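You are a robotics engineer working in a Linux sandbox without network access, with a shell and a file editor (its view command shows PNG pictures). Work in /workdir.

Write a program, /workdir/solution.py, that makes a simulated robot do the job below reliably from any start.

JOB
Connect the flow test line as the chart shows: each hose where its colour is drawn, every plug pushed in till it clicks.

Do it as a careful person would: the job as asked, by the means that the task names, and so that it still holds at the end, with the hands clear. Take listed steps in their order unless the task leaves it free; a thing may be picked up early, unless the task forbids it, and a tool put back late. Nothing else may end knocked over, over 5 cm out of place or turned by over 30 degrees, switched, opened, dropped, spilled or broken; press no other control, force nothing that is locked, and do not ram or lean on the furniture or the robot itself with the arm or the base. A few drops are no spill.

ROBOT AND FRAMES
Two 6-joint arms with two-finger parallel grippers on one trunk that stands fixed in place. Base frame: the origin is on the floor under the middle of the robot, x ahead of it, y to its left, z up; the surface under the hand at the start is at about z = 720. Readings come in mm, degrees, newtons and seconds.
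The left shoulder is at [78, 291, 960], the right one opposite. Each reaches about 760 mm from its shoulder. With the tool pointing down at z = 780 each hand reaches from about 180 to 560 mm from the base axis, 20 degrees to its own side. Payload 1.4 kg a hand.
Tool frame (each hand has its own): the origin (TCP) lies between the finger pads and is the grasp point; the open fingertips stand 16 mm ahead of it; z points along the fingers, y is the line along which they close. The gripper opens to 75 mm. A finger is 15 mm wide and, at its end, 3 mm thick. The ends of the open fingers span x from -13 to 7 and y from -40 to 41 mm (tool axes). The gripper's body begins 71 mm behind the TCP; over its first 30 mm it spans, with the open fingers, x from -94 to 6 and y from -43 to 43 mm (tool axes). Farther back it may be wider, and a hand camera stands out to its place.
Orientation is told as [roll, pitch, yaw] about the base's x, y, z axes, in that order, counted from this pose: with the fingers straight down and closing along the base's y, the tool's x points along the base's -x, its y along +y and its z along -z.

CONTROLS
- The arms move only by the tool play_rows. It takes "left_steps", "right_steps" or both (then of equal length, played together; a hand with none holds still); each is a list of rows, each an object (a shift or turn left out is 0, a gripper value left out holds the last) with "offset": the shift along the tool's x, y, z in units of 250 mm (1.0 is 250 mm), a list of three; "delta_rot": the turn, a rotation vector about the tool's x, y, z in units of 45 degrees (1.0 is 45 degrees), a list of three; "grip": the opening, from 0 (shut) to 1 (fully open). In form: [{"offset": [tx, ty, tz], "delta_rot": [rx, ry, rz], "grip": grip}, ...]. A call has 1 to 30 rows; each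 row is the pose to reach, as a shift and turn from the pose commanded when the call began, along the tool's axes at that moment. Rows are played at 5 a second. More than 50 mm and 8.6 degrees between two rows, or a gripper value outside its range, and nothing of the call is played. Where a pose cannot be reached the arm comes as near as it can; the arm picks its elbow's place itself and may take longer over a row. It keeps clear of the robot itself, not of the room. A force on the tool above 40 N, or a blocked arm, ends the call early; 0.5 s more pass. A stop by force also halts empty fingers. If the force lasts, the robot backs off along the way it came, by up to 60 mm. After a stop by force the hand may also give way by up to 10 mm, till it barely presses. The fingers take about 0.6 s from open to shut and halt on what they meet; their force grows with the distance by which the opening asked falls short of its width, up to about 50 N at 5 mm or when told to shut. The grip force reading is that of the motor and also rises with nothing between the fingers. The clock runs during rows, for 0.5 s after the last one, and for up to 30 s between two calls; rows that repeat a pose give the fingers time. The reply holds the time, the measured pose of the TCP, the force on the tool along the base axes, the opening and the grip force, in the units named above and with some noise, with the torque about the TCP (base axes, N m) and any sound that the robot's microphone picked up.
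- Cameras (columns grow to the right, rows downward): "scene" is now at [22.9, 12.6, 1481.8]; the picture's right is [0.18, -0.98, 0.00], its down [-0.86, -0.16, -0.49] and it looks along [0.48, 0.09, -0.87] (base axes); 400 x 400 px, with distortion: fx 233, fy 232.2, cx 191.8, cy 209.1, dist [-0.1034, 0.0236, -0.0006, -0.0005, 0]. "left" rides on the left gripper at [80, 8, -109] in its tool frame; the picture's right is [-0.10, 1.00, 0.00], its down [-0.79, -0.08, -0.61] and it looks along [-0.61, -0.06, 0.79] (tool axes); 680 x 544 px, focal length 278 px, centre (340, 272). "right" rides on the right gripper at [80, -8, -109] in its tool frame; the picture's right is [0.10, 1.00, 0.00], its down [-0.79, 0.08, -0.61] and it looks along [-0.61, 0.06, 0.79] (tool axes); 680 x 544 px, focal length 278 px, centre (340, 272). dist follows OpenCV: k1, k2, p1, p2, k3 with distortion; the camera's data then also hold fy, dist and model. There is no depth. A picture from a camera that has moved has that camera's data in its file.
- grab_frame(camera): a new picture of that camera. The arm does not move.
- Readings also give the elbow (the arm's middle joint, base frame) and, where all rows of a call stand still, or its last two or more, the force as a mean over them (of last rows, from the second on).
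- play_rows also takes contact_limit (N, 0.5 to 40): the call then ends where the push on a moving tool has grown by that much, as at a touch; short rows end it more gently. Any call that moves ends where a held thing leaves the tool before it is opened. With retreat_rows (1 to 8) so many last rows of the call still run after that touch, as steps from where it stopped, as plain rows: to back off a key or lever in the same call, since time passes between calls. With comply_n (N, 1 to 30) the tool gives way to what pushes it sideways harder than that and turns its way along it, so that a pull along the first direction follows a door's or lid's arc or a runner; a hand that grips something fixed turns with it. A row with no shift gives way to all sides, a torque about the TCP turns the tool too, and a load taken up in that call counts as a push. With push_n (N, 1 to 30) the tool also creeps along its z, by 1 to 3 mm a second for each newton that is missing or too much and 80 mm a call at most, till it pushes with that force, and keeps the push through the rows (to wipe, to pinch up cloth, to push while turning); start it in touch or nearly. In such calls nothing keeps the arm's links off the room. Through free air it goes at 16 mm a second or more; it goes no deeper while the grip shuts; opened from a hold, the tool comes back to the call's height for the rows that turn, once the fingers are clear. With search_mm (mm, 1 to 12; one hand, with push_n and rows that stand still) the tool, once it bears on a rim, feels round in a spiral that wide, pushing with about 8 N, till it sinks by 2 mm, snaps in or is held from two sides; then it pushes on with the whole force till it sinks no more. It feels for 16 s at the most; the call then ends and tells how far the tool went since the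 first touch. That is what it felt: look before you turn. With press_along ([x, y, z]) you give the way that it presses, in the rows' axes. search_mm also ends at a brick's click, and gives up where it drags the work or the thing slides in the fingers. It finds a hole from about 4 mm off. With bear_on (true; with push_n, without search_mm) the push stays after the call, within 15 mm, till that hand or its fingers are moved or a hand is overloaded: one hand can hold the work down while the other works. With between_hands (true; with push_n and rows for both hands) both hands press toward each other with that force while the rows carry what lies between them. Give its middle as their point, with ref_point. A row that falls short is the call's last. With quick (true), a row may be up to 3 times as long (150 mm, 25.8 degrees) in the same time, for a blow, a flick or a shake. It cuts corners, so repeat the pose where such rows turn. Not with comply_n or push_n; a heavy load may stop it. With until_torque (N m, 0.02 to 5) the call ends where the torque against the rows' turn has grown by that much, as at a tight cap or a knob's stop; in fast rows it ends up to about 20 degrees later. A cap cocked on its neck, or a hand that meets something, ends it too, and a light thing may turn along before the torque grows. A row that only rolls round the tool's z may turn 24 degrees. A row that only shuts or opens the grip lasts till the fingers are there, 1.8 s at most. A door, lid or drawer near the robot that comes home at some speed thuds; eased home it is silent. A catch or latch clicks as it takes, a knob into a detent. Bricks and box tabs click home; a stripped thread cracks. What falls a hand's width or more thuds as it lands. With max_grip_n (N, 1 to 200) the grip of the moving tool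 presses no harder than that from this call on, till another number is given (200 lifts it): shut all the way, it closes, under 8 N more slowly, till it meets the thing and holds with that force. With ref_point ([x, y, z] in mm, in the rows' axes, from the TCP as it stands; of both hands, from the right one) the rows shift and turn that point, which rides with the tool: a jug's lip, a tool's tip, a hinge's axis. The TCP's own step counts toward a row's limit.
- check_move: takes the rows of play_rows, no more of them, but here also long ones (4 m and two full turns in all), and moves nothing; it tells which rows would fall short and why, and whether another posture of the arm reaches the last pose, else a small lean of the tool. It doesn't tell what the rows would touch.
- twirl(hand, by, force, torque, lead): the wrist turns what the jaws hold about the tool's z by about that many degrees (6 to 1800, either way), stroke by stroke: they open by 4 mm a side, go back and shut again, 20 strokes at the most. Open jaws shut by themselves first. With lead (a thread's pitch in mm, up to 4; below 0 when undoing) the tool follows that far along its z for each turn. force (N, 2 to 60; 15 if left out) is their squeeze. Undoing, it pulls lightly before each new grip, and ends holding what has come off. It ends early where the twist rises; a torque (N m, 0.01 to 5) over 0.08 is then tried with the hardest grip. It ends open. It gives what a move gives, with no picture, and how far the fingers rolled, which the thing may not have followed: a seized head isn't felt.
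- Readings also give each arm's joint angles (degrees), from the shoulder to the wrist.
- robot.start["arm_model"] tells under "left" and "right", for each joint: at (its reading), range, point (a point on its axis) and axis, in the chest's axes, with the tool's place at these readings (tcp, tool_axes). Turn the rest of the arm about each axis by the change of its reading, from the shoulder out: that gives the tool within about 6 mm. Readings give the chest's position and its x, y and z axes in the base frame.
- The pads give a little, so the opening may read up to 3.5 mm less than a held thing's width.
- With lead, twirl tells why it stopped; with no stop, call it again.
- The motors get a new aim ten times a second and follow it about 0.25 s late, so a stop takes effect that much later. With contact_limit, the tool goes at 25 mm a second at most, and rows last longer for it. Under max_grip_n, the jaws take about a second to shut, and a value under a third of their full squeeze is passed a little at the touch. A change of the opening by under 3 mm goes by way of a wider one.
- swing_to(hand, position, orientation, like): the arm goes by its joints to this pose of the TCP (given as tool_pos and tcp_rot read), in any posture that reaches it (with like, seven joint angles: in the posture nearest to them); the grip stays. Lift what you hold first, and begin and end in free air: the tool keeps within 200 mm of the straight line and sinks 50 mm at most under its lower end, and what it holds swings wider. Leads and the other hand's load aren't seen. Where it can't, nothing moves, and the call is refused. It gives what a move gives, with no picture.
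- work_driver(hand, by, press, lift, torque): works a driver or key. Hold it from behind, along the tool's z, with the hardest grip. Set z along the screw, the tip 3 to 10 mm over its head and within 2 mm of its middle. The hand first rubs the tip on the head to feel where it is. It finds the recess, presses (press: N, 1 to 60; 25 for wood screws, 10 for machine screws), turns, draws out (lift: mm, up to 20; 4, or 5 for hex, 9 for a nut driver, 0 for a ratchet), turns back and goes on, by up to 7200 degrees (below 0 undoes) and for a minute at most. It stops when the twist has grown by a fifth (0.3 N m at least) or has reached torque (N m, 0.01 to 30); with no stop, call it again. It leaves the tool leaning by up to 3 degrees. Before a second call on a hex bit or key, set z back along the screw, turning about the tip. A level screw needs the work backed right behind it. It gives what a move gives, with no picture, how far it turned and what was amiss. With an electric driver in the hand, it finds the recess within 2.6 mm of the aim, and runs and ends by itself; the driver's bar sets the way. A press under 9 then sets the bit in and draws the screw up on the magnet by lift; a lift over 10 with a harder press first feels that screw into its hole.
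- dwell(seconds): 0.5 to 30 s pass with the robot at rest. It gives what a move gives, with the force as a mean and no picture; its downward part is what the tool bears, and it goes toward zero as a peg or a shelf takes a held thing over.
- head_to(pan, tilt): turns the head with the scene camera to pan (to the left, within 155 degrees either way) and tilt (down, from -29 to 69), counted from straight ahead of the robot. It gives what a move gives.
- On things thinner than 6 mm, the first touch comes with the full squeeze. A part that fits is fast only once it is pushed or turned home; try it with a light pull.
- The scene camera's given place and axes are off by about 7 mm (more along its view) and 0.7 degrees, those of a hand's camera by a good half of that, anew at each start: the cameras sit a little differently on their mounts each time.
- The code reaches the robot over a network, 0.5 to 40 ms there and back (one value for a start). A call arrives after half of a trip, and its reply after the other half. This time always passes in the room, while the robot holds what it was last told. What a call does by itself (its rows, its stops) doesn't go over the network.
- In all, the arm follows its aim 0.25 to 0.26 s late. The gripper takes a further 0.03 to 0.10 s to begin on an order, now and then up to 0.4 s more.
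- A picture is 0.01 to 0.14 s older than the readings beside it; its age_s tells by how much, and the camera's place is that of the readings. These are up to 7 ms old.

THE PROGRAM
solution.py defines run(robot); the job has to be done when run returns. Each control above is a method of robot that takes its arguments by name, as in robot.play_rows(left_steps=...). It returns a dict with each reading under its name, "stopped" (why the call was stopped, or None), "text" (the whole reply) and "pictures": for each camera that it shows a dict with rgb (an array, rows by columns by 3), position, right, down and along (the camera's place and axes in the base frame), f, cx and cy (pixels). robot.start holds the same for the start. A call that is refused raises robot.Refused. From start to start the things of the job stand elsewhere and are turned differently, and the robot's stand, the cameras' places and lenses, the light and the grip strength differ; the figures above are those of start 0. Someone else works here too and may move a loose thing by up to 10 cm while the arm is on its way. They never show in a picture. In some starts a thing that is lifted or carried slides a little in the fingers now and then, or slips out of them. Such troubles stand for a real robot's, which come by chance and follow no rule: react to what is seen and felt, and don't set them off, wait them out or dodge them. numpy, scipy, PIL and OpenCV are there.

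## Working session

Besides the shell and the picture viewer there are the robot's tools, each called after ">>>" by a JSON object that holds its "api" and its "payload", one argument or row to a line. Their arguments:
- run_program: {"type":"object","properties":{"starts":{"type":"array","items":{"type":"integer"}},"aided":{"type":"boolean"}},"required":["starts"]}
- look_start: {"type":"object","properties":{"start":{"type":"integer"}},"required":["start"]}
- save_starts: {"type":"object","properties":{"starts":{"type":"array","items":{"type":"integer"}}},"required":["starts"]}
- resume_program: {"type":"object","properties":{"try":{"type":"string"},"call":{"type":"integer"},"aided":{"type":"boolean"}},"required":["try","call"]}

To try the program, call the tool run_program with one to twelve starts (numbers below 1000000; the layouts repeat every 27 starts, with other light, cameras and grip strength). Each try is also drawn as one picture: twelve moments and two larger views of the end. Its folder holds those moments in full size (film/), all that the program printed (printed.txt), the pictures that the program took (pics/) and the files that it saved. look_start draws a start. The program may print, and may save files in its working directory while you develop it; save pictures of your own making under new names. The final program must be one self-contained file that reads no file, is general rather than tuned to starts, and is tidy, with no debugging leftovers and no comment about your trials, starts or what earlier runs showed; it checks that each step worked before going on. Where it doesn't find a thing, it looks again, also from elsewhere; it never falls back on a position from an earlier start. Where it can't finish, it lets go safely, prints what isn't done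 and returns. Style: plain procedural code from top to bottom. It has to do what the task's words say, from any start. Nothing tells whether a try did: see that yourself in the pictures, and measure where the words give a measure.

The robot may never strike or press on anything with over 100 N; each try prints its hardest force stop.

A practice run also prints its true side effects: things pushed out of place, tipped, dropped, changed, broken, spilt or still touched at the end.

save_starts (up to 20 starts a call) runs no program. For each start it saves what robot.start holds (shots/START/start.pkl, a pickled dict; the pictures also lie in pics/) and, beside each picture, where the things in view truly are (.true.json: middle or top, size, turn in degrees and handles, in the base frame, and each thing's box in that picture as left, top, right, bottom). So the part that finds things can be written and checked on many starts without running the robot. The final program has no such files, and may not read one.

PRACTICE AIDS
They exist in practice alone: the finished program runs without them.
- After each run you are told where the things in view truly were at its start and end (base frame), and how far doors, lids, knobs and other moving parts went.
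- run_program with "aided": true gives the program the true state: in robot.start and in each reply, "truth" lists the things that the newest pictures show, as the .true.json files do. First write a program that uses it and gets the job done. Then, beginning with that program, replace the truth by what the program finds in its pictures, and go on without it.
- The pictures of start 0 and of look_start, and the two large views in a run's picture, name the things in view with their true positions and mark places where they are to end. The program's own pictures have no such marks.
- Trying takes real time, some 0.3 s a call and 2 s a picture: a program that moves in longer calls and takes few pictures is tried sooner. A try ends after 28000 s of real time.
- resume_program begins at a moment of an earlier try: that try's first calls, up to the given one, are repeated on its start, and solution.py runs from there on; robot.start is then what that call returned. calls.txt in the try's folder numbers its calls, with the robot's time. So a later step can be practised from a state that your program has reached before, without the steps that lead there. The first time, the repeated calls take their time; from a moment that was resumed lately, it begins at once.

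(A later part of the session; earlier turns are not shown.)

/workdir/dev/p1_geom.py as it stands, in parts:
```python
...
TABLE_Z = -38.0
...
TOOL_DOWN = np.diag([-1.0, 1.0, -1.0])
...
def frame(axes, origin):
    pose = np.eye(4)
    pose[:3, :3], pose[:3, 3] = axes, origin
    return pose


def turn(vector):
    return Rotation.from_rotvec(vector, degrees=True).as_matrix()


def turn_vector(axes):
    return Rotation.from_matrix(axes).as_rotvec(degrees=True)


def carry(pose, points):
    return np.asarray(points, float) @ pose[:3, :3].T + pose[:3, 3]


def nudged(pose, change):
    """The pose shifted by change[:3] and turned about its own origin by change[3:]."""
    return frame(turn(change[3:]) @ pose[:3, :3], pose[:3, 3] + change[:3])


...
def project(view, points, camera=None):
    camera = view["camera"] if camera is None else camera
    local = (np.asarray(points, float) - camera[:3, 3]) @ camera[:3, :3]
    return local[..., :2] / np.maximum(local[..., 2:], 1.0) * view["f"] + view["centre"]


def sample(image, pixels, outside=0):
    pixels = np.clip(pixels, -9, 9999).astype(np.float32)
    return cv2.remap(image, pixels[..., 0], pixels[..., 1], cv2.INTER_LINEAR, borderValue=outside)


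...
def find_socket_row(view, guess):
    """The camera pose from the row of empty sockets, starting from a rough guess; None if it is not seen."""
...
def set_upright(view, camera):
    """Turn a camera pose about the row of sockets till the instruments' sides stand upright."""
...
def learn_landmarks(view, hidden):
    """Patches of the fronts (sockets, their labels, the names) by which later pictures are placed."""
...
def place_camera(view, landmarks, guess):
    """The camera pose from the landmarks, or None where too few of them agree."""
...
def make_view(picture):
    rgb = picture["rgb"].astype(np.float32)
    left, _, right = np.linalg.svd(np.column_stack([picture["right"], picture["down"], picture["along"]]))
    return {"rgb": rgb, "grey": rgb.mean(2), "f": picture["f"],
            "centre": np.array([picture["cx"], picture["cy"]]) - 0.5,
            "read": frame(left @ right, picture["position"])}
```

```bash
cd /workdir; cat > dev/p2_plugs.py <<'EOF'


# ---------------------------------------------------------------- plugs and hoses

# A plug's own frame lies in the middle of its coloured sleeve, with x toward the pin.
COLOURS = ("red", "yellow", "green", "blue")
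SLEEVE_RADIUS = 7.5
SLEEVE_HALF = 13.0
PIN_END = 21.0
NUT_END = -25.0
LYING_Z = TABLE_Z + SLEEVE_RADIUS

# A finger's outline in the tool's x and z, with its thickness there; the first point is its lowest corner.
FINGER = np.array([(5.0, 14.5, 3), (-5.0, 14.5, 3), (6.0, -5, 8), (-25, -8, 8), (8, -62, 30), (-45, -29, 18)])


def add_colours(view, balance):
    """Give a view each hose colour's strength per pixel, and a mask of that colour."""
    red, green, blue = np.moveaxis(cv2.GaussianBlur(view["rgb"] * balance, (0, 0), 0.7), 2, 0)
    strengths = (red - 1.5 * green + 0.5 * np.minimum(blue, green), np.minimum(red, green) - blue,
                 green - np.maximum(red, blue), blue - (np.maximum(red, green) + red) / 2)
    level = np.maximum(np.maximum(red, green), blue) + 25
    view["strength"] = {colour: np.maximum(strength, 0) for colour, strength in zip(COLOURS, strengths)}
    view["purity"] = {colour: strength / level for colour, strength in view["strength"].items()}
    view["mask"] = {colour: (purity > 0.2).astype(np.float32) for colour, purity in view["purity"].items()}


def finger_mask(view, mount, gap):
    """The pixels that the hand's own fingers and body hide."""
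    mask = np.zeros(view["grey"].shape, np.uint8)
    for side in (1, -1):
        for part in (FINGER[:4], FINGER[2:]):
            points = [(x, side * (gap / 2 + y), z) for x, z, thickness in part for y in (0, thickness)]
            cv2.fillConvexPoly(mask, cv2.convexHull(np.round(project(view, points, mount)).astype(np.int32)), 1)
    body = [(x, y * (45 + gap / 3), z) for x in (6, -94) for y in (1, -1) for z in (-58, -130)]
    cv2.fillConvexPoly(mask, cv2.convexHull(project(view, body, mount).astype(np.int32)), 1)
    return cv2.dilate(mask, np.ones((3, 3), np.uint8)).astype(np.float32)


def plug_pose(middle, yaw, rise=0.0):
    return frame(turn([0, 0, yaw]) @ turn([0, -rise, 0]), middle)


def heading(plug):
    """A plug's yaw, and how far its pin points upward (degrees)."""
    return np.degrees(np.arctan2(plug[1, 0], plug[0, 0])), np.degrees(np.arcsin(np.clip(plug[2, 0], -1, 1)))


def sleeve_outline(view, plug):
    """Points (plug frame) on the sleeve's outline that nut and fingers leave free, with pixels and normals."""
    angles = np.linspace(0, 2 * np.pi, 32, endpoint=False)
    rim = np.array([(x, SLEEVE_RADIUS * np.cos(a), SLEEVE_RADIUS * np.sin(a))
                    for x in (SLEEVE_HALF, -SLEEVE_HALF) for a in angles])
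    flat = project(view, carry(plug, rim))
    hull = cv2.convexHull(flat.astype(np.float32), returnPoints=False)[:, 0]
    hull = np.append(hull, hull[0])
    sides = np.diff(flat[hull], axis=0)
    lengths = np.linalg.norm(sides, axis=1) + 1e-9
    along = np.append(0, np.cumsum(lengths))
    stops = np.linspace(0, along[-1], 60, endpoint=False)
    points = np.column_stack([np.interp(stops, along, axis) for axis in rim[hull].T])
    pixels = project(view, carry(plug, points))
    normals = (sides[:, ::-1] * (1, -1) / lengths[:, None])[np.searchsorted(along, stops, "right") - 1]
    nut = carry(plug, np.outer(np.linspace(-SLEEVE_HALF, NUT_END, 7), [1, 0, 0])) - view["camera"][:3, 3]
    rays = carry(plug, points) - view["camera"][:3, 3]
    rays /= np.linalg.norm(rays, axis=1, keepdims=True)
    free = np.linalg.norm(np.cross(rays[:, None], nut), axis=2).min(1) > 5.6
    free &= sample(view["hidden"], pixels[None], 1)[0] < 0.1
    return points[free], pixels[free], normals[free]


def sleeve_edges(view, colour, plug, reach):
    """Where the sleeve's colour ends near its outline: outline points, edge pixels, normals, points tried."""
    points, pixels, normals = sleeve_outline(view, plug)
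    if not len(points):
        return points, pixels, normals, 0
    scale = view["f"] / max((plug[:3, 3] - view["camera"][:3, 3]) @ view["camera"][:3, 2], 30.0)
    span = int(2 * max(reach * scale, 1.5))
    steps = np.arange(-span - 5, span + 6) / 2
    lines = pixels[:, None] + normals[:, None] * steps[:, None]
    strength, purity = sample(view["strength"][colour], lines), sample(view["purity"][colour], lines)
    drop = strength[:, 3:-7] - strength[:, 7:-3]
    ends = (purity[:, :-10] > 0.17) & (purity[:, 10:] < 0.55 * purity[:, :-10])
    ends &= drop == ndimage.maximum_filter1d(drop, 5, axis=1)
    ends[:, [0, -1]] = False
    best = np.argmax(ends * drop * (1 - 0.5 * (steps[5:-5] / steps[-6]) ** 2), axis=1)
    found = np.flatnonzero(ends[np.arange(len(best)), best])
    a, b, c = (drop[found, best[found] + k] for k in (-1, 0, 1))
    offsets = steps[5:-5][best[found]] + 0.25 * (a - c) / np.minimum(a - 2 * b + c, -1e-6)
    return points[found], pixels[found] + normals[found] * offsets[:, None], normals[found], len(points)


def fit_plug(views, colour, guess, doubt, reaches=(5, 3, 1.5), first=None):
    """Fit a plug to its sleeve's outline; doubt is how far (x, y, z, rise, yaw) it may be from the guess.

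    Returns the pose and, for each view, the share of the outline that was found on it."""
    def moved(change):
        return guess @ frame(turn([0, change[3], change[4]]), change[:3])

    def misses(change):
        plug = moved(change)
        return [np.sum((project(view, carry(plug, points)) - pixels) * normals, axis=1)
                for view, (points, pixels, normals, _) in zip(views, edges)]

    def errors(change):
        miss = np.concatenate(misses(change)) / spread
        return np.concatenate([np.sign(miss) * np.sqrt(np.log1p(miss ** 2)) * spread / 0.6, change / doubt])

    change = np.zeros(5)
    if first is not None:
        local = np.linalg.inv(guess) @ first
        change = np.append(local[:3, 3], turn_vector(local[:3, :3])[1:])
    for reach in reaches:
        edges = [sleeve_edges(view, colour, moved(change), reach) for view in views]
        spread = 0.35 * reach
        change = least_squares(errors, change, method="lm", max_nfev=90).x
    shares = [np.sum(np.abs(miss) < 0.9) / max(edge[3], 20) for miss, edge in zip(misses(change), edges)]
    return moved(change), shares
EOF
cat > dev/p3_arm.py <<'EOF'


# ---------------------------------------------------------------- the arms

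JOINTS = [0, 1, 3, 4, 5, 6]
STIFFNESS = np.array([80.0, 80.0, 80.0, 10.0, 10.0, 10.0])  # N m per radian
FRICTION = np.array([0.25, 0.85, 0.5, 0.4, 0.3, 0.35])  # degrees by which a joint trails its aim
BASE_PLAY = 0.15  # degrees to either side in the first joint's gear


def cross_matrix(v):
    return np.array([[0, -v[2], v[1]], [v[2], 0, -v[0]], [-v[1], v[0], 0]])


def read_pose(arm, joints):
    """The tool's pose in the base frame at these motor angles, and its change per degree of each."""
    pose, axes, points = arm["chest"], [], []
    for axis, point, angle in zip(arm["axes"], arm["points"], np.radians(joints - arm["rest"])):
        axes.append(pose[:3, :3] @ axis)
        points.append(carry(pose, point))
        skew = cross_matrix(axis)
        swing = np.eye(3) + np.sin(angle) * skew + (1 - np.cos(angle)) * skew @ skew
        pose = pose @ frame(swing, point - swing @ point)
    pose = pose @ arm["tool"]
    return pose, np.hstack([np.radians(np.cross(axes, pose[:3, 3] - points)), axes]).T


def true_pose(arm, joints=None):
    """The tool's pose in the bench frame, corrected by what the pictures have shown so far."""
    joints = arm["joints"] if joints is None else joints
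    return nudged(read_pose(arm, joints + arm["error"][6:])[0], arm["error"][:6])


def between(start, end):
    return np.concatenate([end[:3, 3] - start[:3, 3], turn_vector(end[:3, :3] @ start[:3, :3].T)])


def solve_joints(arm, target, joints):
    """The joint angles near the given ones that bring the tool to a bench pose; None if out of reach."""
    for _ in range(30):
        miss = between(true_pose(arm, joints), target)
        if np.abs(miss).max() < 0.02:
            return joints
        rates = read_pose(arm, joints)[1]
        step = np.linalg.solve(rates.T @ rates + 1e-3 * np.eye(6), rates.T @ miss)
        joints = np.clip(joints + step / max(1.0, np.abs(step).max() / 20), *arm["limits"])
    return None


def new_arm(start, hand):
    model = start["arm_model"][hand]
    axes = np.array(model["axis"])[JOINTS]
    square = Rotation.from_matrix([np.transpose(start["chest axes"]), np.transpose(model["tool_axes"])]).as_matrix()
    arm = {"hand": hand, "chest": frame(square[0], start["chest position"]), "tool": frame(square[1], model["tcp"]),
           "axes": axes / np.linalg.norm(axes, axis=1, keepdims=True), "points": np.array(model["point"])[JOINTS],
           "rest": np.array(model["at"])[JOINTS], "limits": (np.array(model["range"])[JOINTS] + (1.5, -1.5)).T,
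           "error": np.zeros(12), "doubt": np.diag(np.repeat([150.0, 1.0, 2.5], [3, 3, 6]) ** 2),
           "lag": {1: FRICTION.copy(), -1: -FRICTION}, "play": 0.0, "aim": None}
    arm["motors"] = arm["seen at"] = arm["rest"]
    arm["mount"] = np.linalg.inv(arm["chest"] @ arm["tool"]) @ make_view(start["pictures"][hand])["read"]
    take_readings(arm, start)
    return arm


def take_readings(arm, reply):
    hand = arm["hand"]
    motors = np.array(reply[hand + "_joint angles"])[JOINTS]
    axes = Rotation.from_euler("xyz", reply[hand + "_tcp_rot"], degrees=True).as_matrix() @ TOOL_DOWN
    pose, rates = read_pose(arm, motors)
    weights = np.repeat([0.3, 1.0], 3)
    miss = between(pose, frame(axes, reply[hand + "_tool_pos"])) * weights
    motors += np.linalg.lstsq(np.vstack([rates * weights[:, None], np.eye(6)]), np.append(miss, np.zeros(6)), None)[0]
    arm["play"] = np.clip(arm["play"] - (motors[0] - arm["motors"][0]), -BASE_PLAY, BASE_PLAY)
    arm["motors"], arm["joints"] = motors, motors + np.eye(6)[0] * arm["play"]
    arm["gap"] = reply[hand + "_finger_gap"]


def learn_error(arm, tool):
    """Take a seen tool pose into the estimate of the bench's place and the joints' offsets."""
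    travel = min(np.linalg.norm(arm["joints"] - arm["seen at"]) / 40, 1.0)
    arm["doubt"] += np.diag(np.repeat([0.5 + travel, 0.1 + 0.3 * travel, 0.1 * travel], [3, 3, 6]) ** 2)
    effect = np.hstack([np.eye(6), read_pose(arm, arm["joints"])[1]])
    noise = np.diag(np.repeat([0.1, 0.05], 3) ** 2)
    gain = arm["doubt"] @ effect.T @ np.linalg.inv(effect @ arm["doubt"] @ effect.T + noise)
    for _ in range(2):
        arm["error"] = arm["error"] + gain @ between(true_pose(arm), tool)
    arm["doubt"] = arm["doubt"] - gain @ effect @ arm["doubt"]
    arm["seen at"] = arm["joints"]


def reset_aim(cell, arm):
    """Make the commanded pose known again by sending the arm to where it is."""
    pose = read_pose(arm, np.clip(arm["motors"], *arm["limits"]))[0]
    angles = Rotation.from_matrix(pose[:3, :3] @ TOOL_DOWN).as_euler("xyz", degrees=True)
    arm["aim"] = pose
    try:
        take_readings(arm, cell["robot"].swing_to(hand=arm["hand"], position=pose[:3, 3].tolist(),
                                                  orientation=angles.tolist()))
        arm["aim lost"] = False
    except cell["robot"].Refused:
        arm["aim lost"] = True


def play(cell, arm, aims, gap=None, **options):
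    """Send the motors through these joint angles. False if the call was stopped."""
    poses, last = [], arm["aim"]
    for joints in aims:
        change = between(last, read_pose(arm, joints)[0])
        count = int(max(np.linalg.norm(change[:3]) / 48, np.linalg.norm(change[3:]) / 8.3)) + 1
        poses += [nudged(last, change * (k + 1) / count) for k in range(count)]
        last = poses[-1]
    for begin in range(0, len(poses), 30):
        steps = [np.linalg.inv(arm["aim"]) @ pose for pose in poses[begin:begin + 30]]
        rows = [{"offset": (step[:3, 3] / 250).tolist(), "delta_rot": (turn_vector(step[:3, :3]) / 45).tolist(),
                 **({} if gap is None else {"grip": float(gap) / 75})} for step in steps]
        reply = cell["robot"].play_rows(**{arm["hand"] + "_steps": rows}, **options)
        take_readings(arm, reply)
        cell["clicked"] |= "click" in reply["text"]
        arm["aim"] = poses[begin + len(rows) - 1]
        if reply["stopped"]:
            arm["aim"], arm["aim lost"] = read_pose(arm, arm["motors"])[0], True
            return False
    return True


def joint_path(arm, poses, speed):
    """Joint angles, one set a row, along straight lines through the poses; None if out of reach."""
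    path, joints, here = [], arm["joints"], true_pose(arm)
    for pose in poses:
        change = between(here, pose)
        count = int(max(np.linalg.norm(change[:3]) * 5 / speed, np.linalg.norm(change[3:]) / min(speed / 8, 7))) + 1
        for k in range(count):
            joints = solve_joints(arm, nudged(here, change * (k + 1) / count), joints)
            if joints is None:
                return None
            path.append(joints)
        here = pose
    return path


def follow(cell, arm, path, gap=None, **options):
    """Drive along a joint path, leading each joint by its friction, and learn that friction anew."""
    aims, mark, way = [], arm["joints"].copy(), np.zeros(6)
    for joints in path:
        moving = np.abs(joints - mark) > 0.04
        way[moving], mark[moving] = np.sign(joints - mark)[moving], joints[moving]
        aim = joints + np.where(way > 0, arm["lag"][1], np.where(way < 0, arm["lag"][-1], 0.0))
        aim[0] += way[0] * BASE_PLAY if way[0] else -arm["play"]
        aims.append(aim)
    before = arm["joints"]
    done = play(cell, arm, aims, gap, **options)
    lately = (arm["joints"] - ([before] + path)[max(len(path) - 3, 0)]) * way
    if lately[0] > 2 * BASE_PLAY:
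        arm["play"] = -way[0] * BASE_PLAY
        arm["joints"][0] = arm["motors"][0] + arm["play"]
    trail = aims[-1] - arm["motors"]
    if done and np.all(np.abs(trail) < FRICTION + 0.7):
        for side, lag in arm["lag"].items():
            lag += 0.3 * (trail - lag) * ((way == side) & (lately > 0.3))
    return done


def move(cell, arm, poses, speed=150.0, gap=None, **options):
    """Take the tool through bench poses at a speed in mm a second. False if it did not get there."""
    path = joint_path(arm, poses, speed)
    return path is not None and follow(cell, arm, path, gap, **options)


def set_gap(cell, arm, gap):
    """Open or shut the fingers with the arm's aim left as it is."""
    for _ in range(2):
        reply = cell["robot"].play_rows(**{arm["hand"] + "_steps": [{"grip": float(gap) / 75}] * 2})
        take_readings(arm, reply)
        if not reply["stopped"]:
            return
        arm["aim"], arm["aim lost"] = read_pose(arm, arm["motors"])[0], True


def pressing(arm, joints, point, force):
    """The aim at which the arm, held at these joints, exerts a force (N) at a bench point and no torque."""
    lever = (point - true_pose(arm, joints)[:3, 3]) / 1000
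    rates = read_pose(arm, joints)[1]
    torques = np.degrees(rates[:3]).T @ force / 1000 + rates[3:].T @ np.cross(lever, force)
    return np.clip(joints + np.degrees(torques / STIFFNESS), *arm["limits"])


def look(cell, arm):
    """A picture by this hand's camera, placed in the bench frame by the landmarks where they are seen."""
    view = make_view(cell["robot"].grab_frame(camera=arm["hand"])["pictures"][arm["hand"]])
    view["camera"] = true_pose(arm) @ arm["mount"]
    view["hidden"] = finger_mask(view, arm["mount"], arm["gap"])
    camera = place_camera(view, cell["landmarks"], view["camera"]) if "balance" in arm else None
    view["placed"] = camera is not None
    if view["placed"]:
        view["camera"] = camera
        learn_error(arm, camera @ np.linalg.inv(arm["mount"]))
    add_colours(view, arm.get("balance", 1.0))
    return view
EOF
cat > dev/t7.py <<'EOF'
import pickle,time
exec(open('/workdir/dev/p1_geom.py').read()); exec(open('/workdir/dev/p2_plugs.py').read())
np.set_printoptions(precision=2,suppress=True,linewidth=150)
L=pickle.load(open('/workdir/runs/004_start0/log.pkl','rb'))
V=[make_view(r['pictures'][c]) for c in ('left',) for t,r in L if c in r.get('pictures',{})]
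B=frame(np.eye(3),[-514,-77.5,-758])
V[6]['camera']=set_upright(V[6],find_socket_row(V[6],B@V[6]['read']))
hid=np.zeros((544,680),np.uint8); cv2.fillPoly(hid,[np.array([[330,235],[355,235],[440,380],[530,420],[530,544],[190,544],[190,400],[250,380]])],1)
lm=learn_landmarks(V[6],hid)
t=np.median(V[6]['rgb'][:150].reshape(-1,3),0); print(t)
for v in V:
    v['camera']=place_camera(v,lm,B@v['read']); v['hidden']=np.zeros((544,680),np.float32); add_colours(v,t.mean()/t)
truth=[t for t in L[0][1]['truth'] if 'plug' in t['name']]
def tp(t):
    y=t['yaw']; y=y+90 if y<0 else y-90
    return plug_pose(carry(B,t['centre']),y)
for SLEEVE_RADIUS,SLEEVE_HALF in [(7.5,12),(7.5,12.5),(7.5,13),(7.5,13.5),(7.3,12.5),(7.3,13),(7.7,13)]:
    S=[]
    for t in truth:
        P,sh=fit_plug([V[i] for i in (1,2,3,6,7,8,9,10)],t['name'].split()[0],tp(t),np.array([9,9,9,20,20.])); S.append(sum(sh))
    print(SLEEVE_RADIUS,SLEEVE_HALF,np.mean(S))
SLEEVE_RADIUS,SLEEVE_HALF=7.5,13
out=[]
for t in truth:
    c=t['name'].split()[0]
    P,sh=fit_plug([V[i] for i in (1,2,3,6,7,8,9,10)],c,tp(t),np.array([9,9,9,20,20.])); print(c,(np.linalg.inv(tp(t))@P)[:3,3],P[2,3].round(2),np.array(heading(P))-heading(tp(t)),np.array(sh))
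    for i in (0,1,9):
        t0=time.time(); Q,sh=fit_plug([V[i]],c,nudged(tp(t),np.array([3,2,.5,0,0,8])),np.array([9,9,.5,2,20.])); print('     ',i,Q[:3,3]-P[:3,3],np.array(heading(Q))-heading(P),np.array(sh),round(time.time()-t0,2))
    row=[]
    for i in (0,2,6,9,10):
        v=V[i]; u=project(v,P[:3,3]); g=np.stack(np.meshgrid(np.arange(200),np.arange(200)),-1); k=2.5 if i>2 else 5
        im=sample(v['rgb'],u-(g-100)/k).astype(np.uint8)
        for p in sleeve_outline(v,P)[1]: cv2.circle(im,tuple(np.round(100-(p-u)*k).astype(int).tolist()),1,(255,0,255),-1)
        for p in project(v,carry(P,[[PIN_END,0,0],[NUT_END,0,0]])): cv2.circle(im,tuple(np.round(100-(p-u)*k).astype(int).tolist()),2,(0,255,255),-1)
        row.append(im)
    out.append(np.vstack(row))
cv2.imwrite('pics/m.png',np.hstack(out)[...,::-1])
EOF
python3 dev/t7.py
```

```text
[172. 158. 140.]
7.5 12 5.001890425659419
7.5 12.5 4.935994670039957
7.5 13 4.694637420994125
7.5 13.5 4.59459415933345
7.3 12.5 5.643457920571684
7.3 13 5.384684388143809
7.7 13 3.7109872032877322
red [ 0.52  0.9  -1.39] -32.39 [-2.15 -2.02] [0.82 0.8  0.58 0.56 0.8  0.   0.92 0.91]
      0 [-0.9  -0.68  1.8 ] [2.33 1.68] [0.92] 0.03
      1 [-1.45 -0.62  1.67] [0.58 1.1 ] [0.76] 0.01
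      9 [-0.79  0.68  0.92] [0.3  1.26] [0.92] 0.01
red [-1.06  0.81 -2.42] -31.42 [0.61 5.99] [0.83 0.71 0.63 0.63 0.73 0.81 0.88 0.88]
      0 [4.85 0.44 2.85] [-0.21 -6.03] [0.65] 0.01
      1 [3.93 0.05 2.79] [-0.7  -5.96] [0.55] 0.02
      9 [2.73 2.45 2.38] [-4.16 -5.42] [0.49] 0.01
yellow [-0.51  1.07 -1.09] -32.09 [-3.14 -3.51] [0.9  0.92 0.81 0.48 0.   0.62 0.   0.  ]
      0 [-0.68  0.04  1.59] [2.65 3.29] [0.52] 0.01
      1 [-1.2   0.44  1.42] [1.09 2.81] [0.87] 0.01
      9 [3.86 1.18 1.59] [11.14  3.51] [0.] 0.0
yellow [-1.21  1.36 -0.33] -31.33 [-6.49 -4.84] [0.54 0.5  0.49 0.62 0.   0.65 0.   0.  ]
      0 [-0.12 -0.49  0.77] [7.79 4.55] [0.73] 0.01
      1 [-0.35  0.07  0.8 ] [5.08 4.72] [0.53] 0.01
      9 [4.62 1.16 0.83] [14.49  4.84] [0.] 0.0
blue [ 0.49  0.27 -1.65] -32.65 [ 2.56 -5.25] [0.69 0.74 0.67 0.   0.84 0.   0.57 0.55]
      0 [-2.44 -1.15  2.08] [-3.64  4.79] [0.78] 0.02
      1 [-2.59 -1.54  2.  ] [-5.23  4.8 ] [0.65] 0.01
      9 [-2.23 -1.33  1.63] [-2.57  3.02] [0.54] 0.02
blue [ 0.14  0.08 -1.69] -32.69 [ 0.28 -2.33] [0.76 0.75 0.8  0.8  0.59 0.   0.6  0.61]
      0 [-1.81 -1.    2.12] [-2.26  1.91] [0.78] 0.01
      1 [-2.27 -1.31  2.06] [-2.76  1.84] [0.65] 0.01
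      9 [-1.93 -0.4   1.6 ] [-4.01  0.12] [0.59] 0.02
green [-0.98  0.37 -1.4 ] -32.4 [-0.92 -1.21] [0.82 0.71 0.73 0.65 0.92 0.75 0.88 0.83]
      0 [6.05 1.27 1.85] [4.21 1.18] [0.57] 0.01
      1 [4.91 1.31 1.79] [3.34 1.25] [0.57] 0.02
      9 [4.29 2.69 1.38] [2.33 1.64] [0.58] 0.01
green [-0.74  0.51 -1.98] -32.98 [-1.64 -2.32] [0.86 0.85 0.84 0.81 0.   0.66 0.25 0.  ]
      0 [-1.77  0.43  2.41] [2.72 1.9 ] [0.81] 0.01
      1 [5.44 1.97 2.39] [5.02 2.4 ] [0.51] 0.01
      9 [3.97 3.46 2.47] [3.94 2.43] [0.15] 0.01
```

View /workdir/pics/m.png

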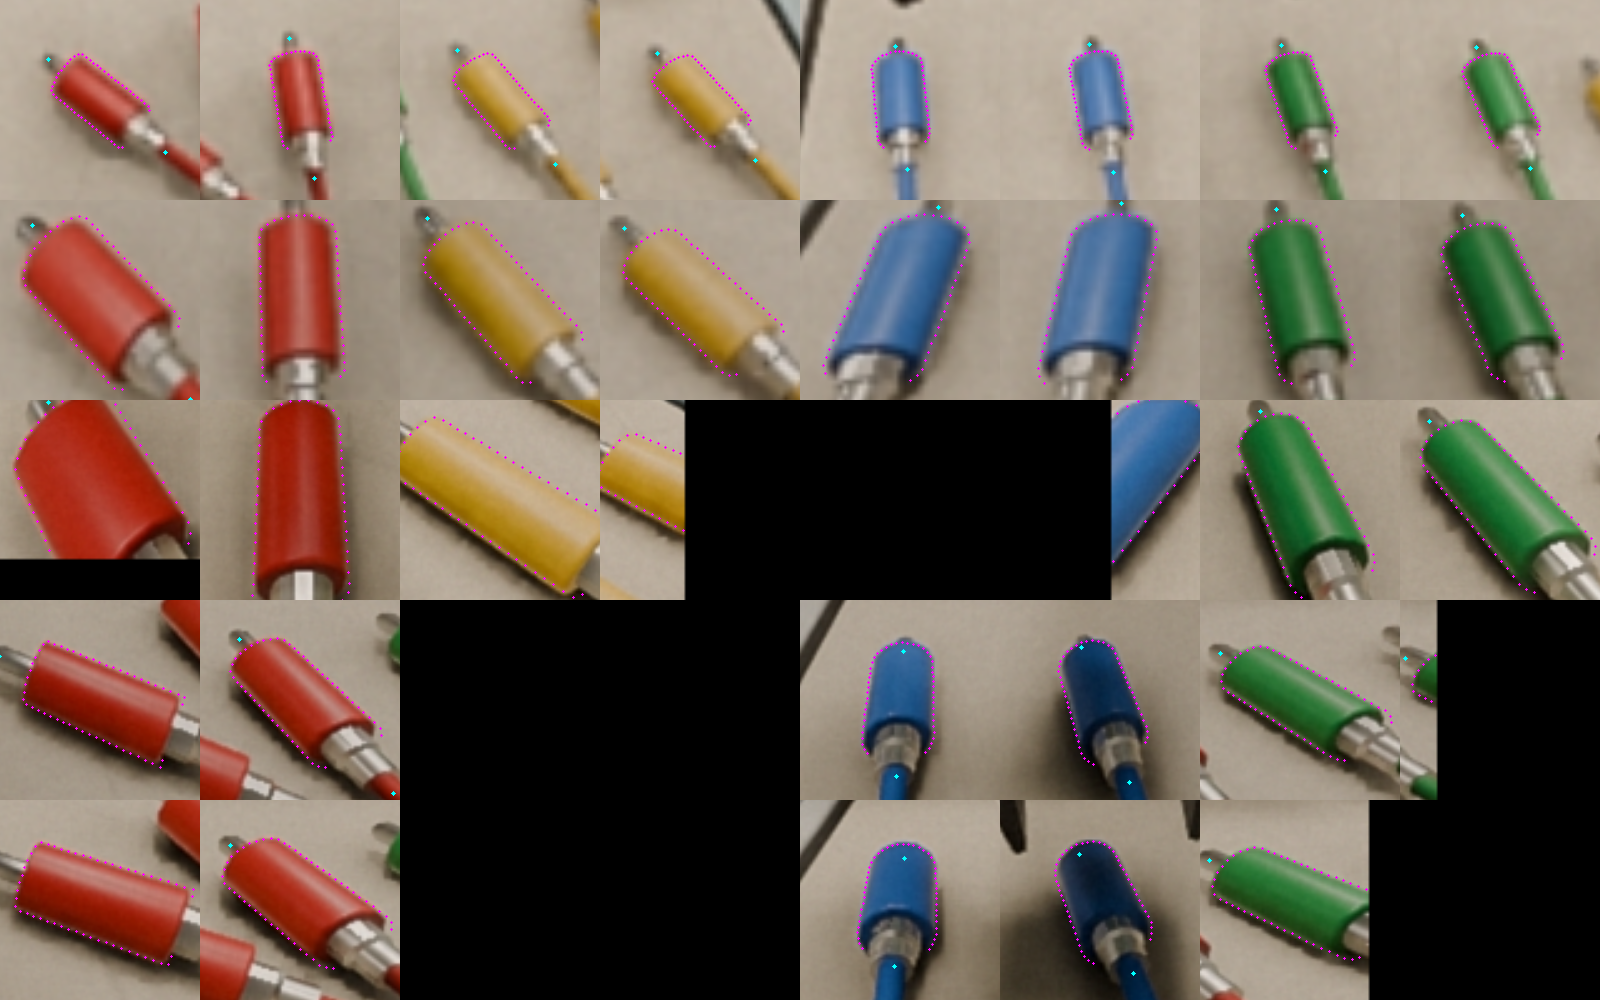

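```bash
cd /workdir/dev; ls -la; cat p1_geom.py
```

```text
total 108
drwxr-xr-x 2 agent agent  4096 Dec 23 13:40 .
drwxr-xr-x 7 agent agent  4096 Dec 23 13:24 ..
-rw-r--r-- 1 agent agent  1680 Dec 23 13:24 ba0.py
-rw-r--r-- 1 agent agent  5302 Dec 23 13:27 ba1.pkl
-rw-r--r-- 1 agent agent  5273 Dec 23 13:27 ba1.py
-rw-r--r-- 1 agent agent   608 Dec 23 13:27 ba2.pkl
-rw-r--r-- 1 agent agent  1835 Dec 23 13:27 ba2.py
-rw-r--r-- 1 agent agent  2366 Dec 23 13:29 e2.py
-rw-r--r-- 1 agent agent  3493 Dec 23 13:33 e3.py
-rw-r--r-- 1 agent agent   675 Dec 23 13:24 mont.py
-rw-r--r-- 1 agent agent 10369 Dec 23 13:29 p1_geom.py
-rw-r--r-- 1 agent agent  6249 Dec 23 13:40 p2_plugs.py
-rw-r--r-- 1 agent agent  9557 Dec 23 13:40 p3_arm.py
-rw-r--r-- 1 agent agent  1536 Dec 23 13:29 t1.py
-rw-r--r-- 1 agent agent  1279 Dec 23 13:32 t2.py
-rw-r--r-- 1 agent agent   889 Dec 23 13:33 t3.py
-rw-r--r-- 1 agent agent   743 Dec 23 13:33 t4.py
-rw-r--r-- 1 agent agent  1160 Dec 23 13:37 t5.py
-rw-r--r-- 1 agent agent  1343 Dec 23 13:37 t6.py
-rw-r--r-- 1 agent agent  2366 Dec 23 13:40 t7.py
"""Connect the flow test line: read the chart, then push each hose's two plugs home in their sockets.

The work is done in the bench frame: its origin lies in the middle of the row of sockets, x points into
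the instruments, y to the left and z up (mm). The arms' readings are too coarse for the sockets, so a hand
camera finds its own place in that frame from the instruments' fronts in each picture.
"""
import cv2
import numpy as np
from scipy import ndimage
from scipy.optimize import least_squares
from scipy.spatial.transform import Rotation

# The instruments: sockets from left to right, the fronts' (left, right, top) edges, and the table top.
SOCKET_Y = np.array([177.5, 117.0, 73.0, 22.0, -22.0, -73.0, -117.0, -182.5])
FRONTS = [(211, 143, 85), (138, 52, 75), (43, -43, 60), (-52, -138, 80), (-147, -217, 70)]
TABLE_Z = -38.0
FRONT_AREA = (250.0, 110.0, 500.0, 180.0)
FRONT_SCALE = 2.0

HANDS = ("left", "right")
TOOL_DOWN = np.diag([-1.0, 1.0, -1.0])


# ---------------------------------------------------------------- geometry

def frame(axes, origin):
    pose = np.eye(4)
    pose[:3, :3], pose[:3, 3] = axes, origin
    return pose


def turn(vector):
    return Rotation.from_rotvec(vector, degrees=True).as_matrix()


def turn_vector(axes):
    return Rotation.from_matrix(axes).as_rotvec(degrees=True)


def carry(pose, points):
    return np.asarray(points, float) @ pose[:3, :3].T + pose[:3, 3]


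def nudged(pose, change):
    """The pose shifted by change[:3] and turned about its own origin by change[3:]."""
    return frame(turn(change[3:]) @ pose[:3, :3], pose[:3, 3] + change[:3])


def tool_pose(origin, lean, yaw=0.0, roll=0.0):
    """A tool pose with the fingers leaning forward from straight down."""
    return frame(turn([0, 0, yaw]) @ turn([roll, 0, 0]) @ turn([0, -lean, 0]) @ TOOL_DOWN, origin)


def project(view, points, camera=None):
    camera = view["camera"] if camera is None else camera
    local = (np.asarray(points, float) - camera[:3, 3]) @ camera[:3, :3]
    return local[..., :2] / np.maximum(local[..., 2:], 1.0) * view["f"] + view["centre"]


def sample(image, pixels, outside=0):
    pixels = np.clip(pixels, -9, 9999).astype(np.float32)
    return cv2.remap(image, pixels[..., 0], pixels[..., 1], cv2.INTER_LINEAR, borderValue=outside)


# ---------------------------------------------------------------- where the camera is

def front_pixel(y, z):
    return (FRONT_AREA[0] - y) * FRONT_SCALE, (FRONT_AREA[1] - z) * FRONT_SCALE


def front_point(column, row):
    return np.stack([0.0 * column, FRONT_AREA[0] - column / FRONT_SCALE, FRONT_AREA[1] - row / FRONT_SCALE], -1)


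def front_image(view, image, camera):
    """The instruments' fronts as seen square on."""
    columns, rows = np.meshgrid(np.arange(FRONT_AREA[2] * FRONT_SCALE), np.arange(FRONT_AREA[3] * FRONT_SCALE))
    return sample(image, project(view, front_point(columns, rows), camera))


def peak_place(score, row, column):
    """The (column, row) of a peak of a score map, to a fraction of a pixel."""
    shifts = []
    for a, b, c in (score[row, column - 1:column + 2], score[row - 1:row + 2, column]):
        shifts.append(0.5 * (a - c) / min(a - 2 * b + c, -1e-9))
    return np.array([column, row]) + shifts


def fit_camera(view, points, pixels, guess, first=None, spread=0.3, trust=(8.0, 2.0)):
    """The camera pose near the guess that puts the points at the pixels, and each point's miss."""
    def misses(change):
        return project(view, points, nudged(guess, change)) - pixels

    def errors(change):
        miss = misses(change) / spread
        size = np.maximum(np.sum(miss ** 2, axis=1, keepdims=True), 1e-12)
        return np.concatenate([(miss * np.sqrt(np.log1p(size) / size)).ravel(), change / np.repeat(trust, 3)])

    change = np.zeros(6)
    if first is not None:
        change = np.concatenate([first[:3, 3] - guess[:3, 3], turn_vector(first[:3, :3] @ guess[:3, :3].T)])
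    change = least_squares(errors, change, method="lm", max_nfev=300).x
    return nudged(guess, change), np.linalg.norm(misses(change), axis=1)


def socket_marks(view, camera):
    """Points of the fronts that look like a socket: a dark hole in a brass ring."""
    rgb = front_image(view, view["rgb"], camera)
    radius = np.hypot(*np.mgrid[-22:23, -22:23]) / FRONT_SCALE
    hole = cv2.GaussianBlur((radius > 3.5).astype(np.float32), (0, 0), 1.5)[8:-8, 8:-8]
    ring = cv2.GaussianBlur(((radius > 4.5) & (radius < 8.7)).astype(np.float32), (0, 0), 1.5)
    dark = np.pad(cv2.matchTemplate(rgb[..., 0], hole, cv2.TM_CCOEFF_NORMED), 14)
    brass = np.pad(cv2.matchTemplate(rgb[..., :2].mean(2) - rgb[..., 2], ring, cv2.TM_CCOEFF_NORMED), 22)
    peaks = np.argwhere((dark == ndimage.maximum_filter(dark, 15)) & (dark > 0.65) & (brass > 0.4))
    places = np.array([peak_place(dark, *peak) for peak in peaks[:60]]).reshape(-1, 2)
    return front_point(places[:, 0], places[:, 1])


def find_socket_row(view, guess):
    """The camera pose from the row of empty sockets, starting from a rough guess; None if it is not seen."""
    marks = socket_marks(view, guess)
    share = (SOCKET_Y - SOCKET_Y[0]) / (SOCKET_Y[-1] - SOCKET_Y[0])
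    for first in marks:
        for last in marks[marks[:, 1] < first[1] - 200]:
            apart = np.linalg.norm(first + share[:, None, None] * (last - first) - marks, axis=2)
            seen = apart.min(1) < 15
            if seen.sum() < 7:
                continue
            sockets = np.outer(SOCKET_Y[seen], [0, 1, 0])
            pixels = project(view, marks[apart.argmin(1)[seen]], guess)
            camera, _ = fit_camera(view, sockets, pixels, guess, spread=30.0, trust=(9000.0, 200.0))
            camera, misses = fit_camera(view, sockets, pixels, guess, camera, trust=(300.0, 4.0))
            if misses.max() < 0.8:
                return camera
    return None


def set_upright(view, camera):
    """Turn a camera pose about the row of sockets till the instruments' sides stand upright."""
    rows = slice(int(front_pixel(0, 33)[1]), int(front_pixel(0, -33)[1]))
    sides = [int(front_pixel(y, 0)[0]) for front in FRONTS for y in front[:2]]
    for angles in (np.arange(-9, 9.1, 1.0), np.arange(-1.5, 1.6, 0.25)):
        sharpness = []
        for angle in angles:
            image = front_image(view, view["grey"], frame(turn([0, angle, 0]), [0, 0, 0]) @ camera)
            edges = np.diff(image[rows], axis=1).mean(0)
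            sharpness.append(sum(np.sum(edges[side - 8:side + 8] ** 2) for side in sides))
        best = angles[np.argmax(sharpness)]
        near = np.abs(angles - best) <= 1.0
        curve = np.polyfit(angles[near], np.array(sharpness)[near], 2) if near.sum() > 2 else [0]
        if curve[0] < 0:
            best = np.clip(-curve[1] / (2 * curve[0]), best - 0.5, best + 0.5)
        camera = frame(turn([0, best, 0]), [0, 0, 0]) @ camera
    return camera


def learn_landmarks(view, hidden):
    """Patches of the fronts (sockets, their labels, the names) by which later pictures are placed."""
    image = front_image(view, view["grey"], view["camera"])
    covered = front_image(view, 1 - hidden.astype(np.float32), view["camera"]) < 0.99
    spots = [(y, 0, 8, 8) for y in SOCKET_Y] + [(y + dy, -21, 9, 10) for y in SOCKET_Y for dy in (-7, 7)]
    for left, right, top in FRONTS:
        spots += [(y, top - drop, 10, 8) for y in np.linspace(left - 14, right + 14, 4) for drop in (11, 27)]
    landmarks = []
    for y, z, half_width, half_height in spots:
        column, row = (int(v) for v in front_pixel(y, z))
        across, up = int(half_width * FRONT_SCALE), int(half_height * FRONT_SCALE)
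        box = np.s_[row - up:row + up + 1, column - across:column + across + 1]
        if not covered[box].any() and image[box].std() > 0.12 * image[box].mean():
            landmarks.append((column, row, cv2.GaussianBlur(image, (0, 0), 1.0)[box]))
    return landmarks


def match_landmarks(view, landmarks, camera, reach, least):
    """The landmarks found within reach (mm) of where this camera pose puts them: points and pixels."""
    margin = int(reach * FRONT_SCALE)
    image = np.pad(cv2.GaussianBlur(front_image(view, view["grey"], camera), (0, 0), 0.7), margin)
    known, found = [], []
    for column, row, patch in landmarks:
        up, across = patch.shape[0] // 2, patch.shape[1] // 2
        window = image[row - up:row + up + 2 * margin + 1, column - across:column + across + 2 * margin + 1]
        score = cv2.matchTemplate(window, patch, cv2.TM_CCOEFF_NORMED)
        peak = np.unravel_index(np.argmax(score), score.shape)
        if least < score[peak] < 1.0 and 0 < min(peak) and max(peak) < 2 * margin:
            known.append((column, row))
            found.append(peak_place(score, *peak) - margin + (column, row))
    known, found = np.array(known, float).reshape(-1, 2), np.array(found).reshape(-1, 2)
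    return front_point(*known.T), front_point(*found.T)


def place_camera(view, landmarks, guess):
    """The camera pose from the landmarks, or None where too few of them agree."""
    points, found = match_landmarks(view, landmarks, guess, 26, 0.7)
    if len(points) < 5:
        return None
    shifts = found - points
    slack = 2.0 + 0.06 * np.linalg.norm(points[:, None] - points, axis=2)
    alike = np.linalg.norm(shifts[:, None] - shifts, axis=2) < slack
    agreed = alike[np.argmax(alike.sum(1))]
    camera = None
    for spread in (8.0, 1.0):
        camera, _ = fit_camera(view, points[agreed], project(view, found[agreed], guess), guess, camera, spread,
                               (8.0 * spread, 2.0 * spread))
    for reach in (6, 2):
        points, found = match_landmarks(view, landmarks, camera, reach, 0.85)
        if len(points) < 5:
            return None
        camera, misses = fit_camera(view, points, project(view, found, camera), guess, camera)
    view["dbg"] = (len(points), int((misses < 0.6).sum()), round(float(np.median(misses)), 2))
    return camera if np.sum(misses < 0.6) >= 5 else None


def make_view(picture):
    rgb = picture["rgb"].astype(np.float32)
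    left, _, right = np.linalg.svd(np.column_stack([picture["right"], picture["down"], picture["along"]]))
    return {"rgb": rgb, "grey": rgb.mean(2), "f": picture["f"],
            "centre": np.array([picture["cx"], picture["cy"]]) - 0.5,
            "read": frame(left @ right, picture["position"])}
```

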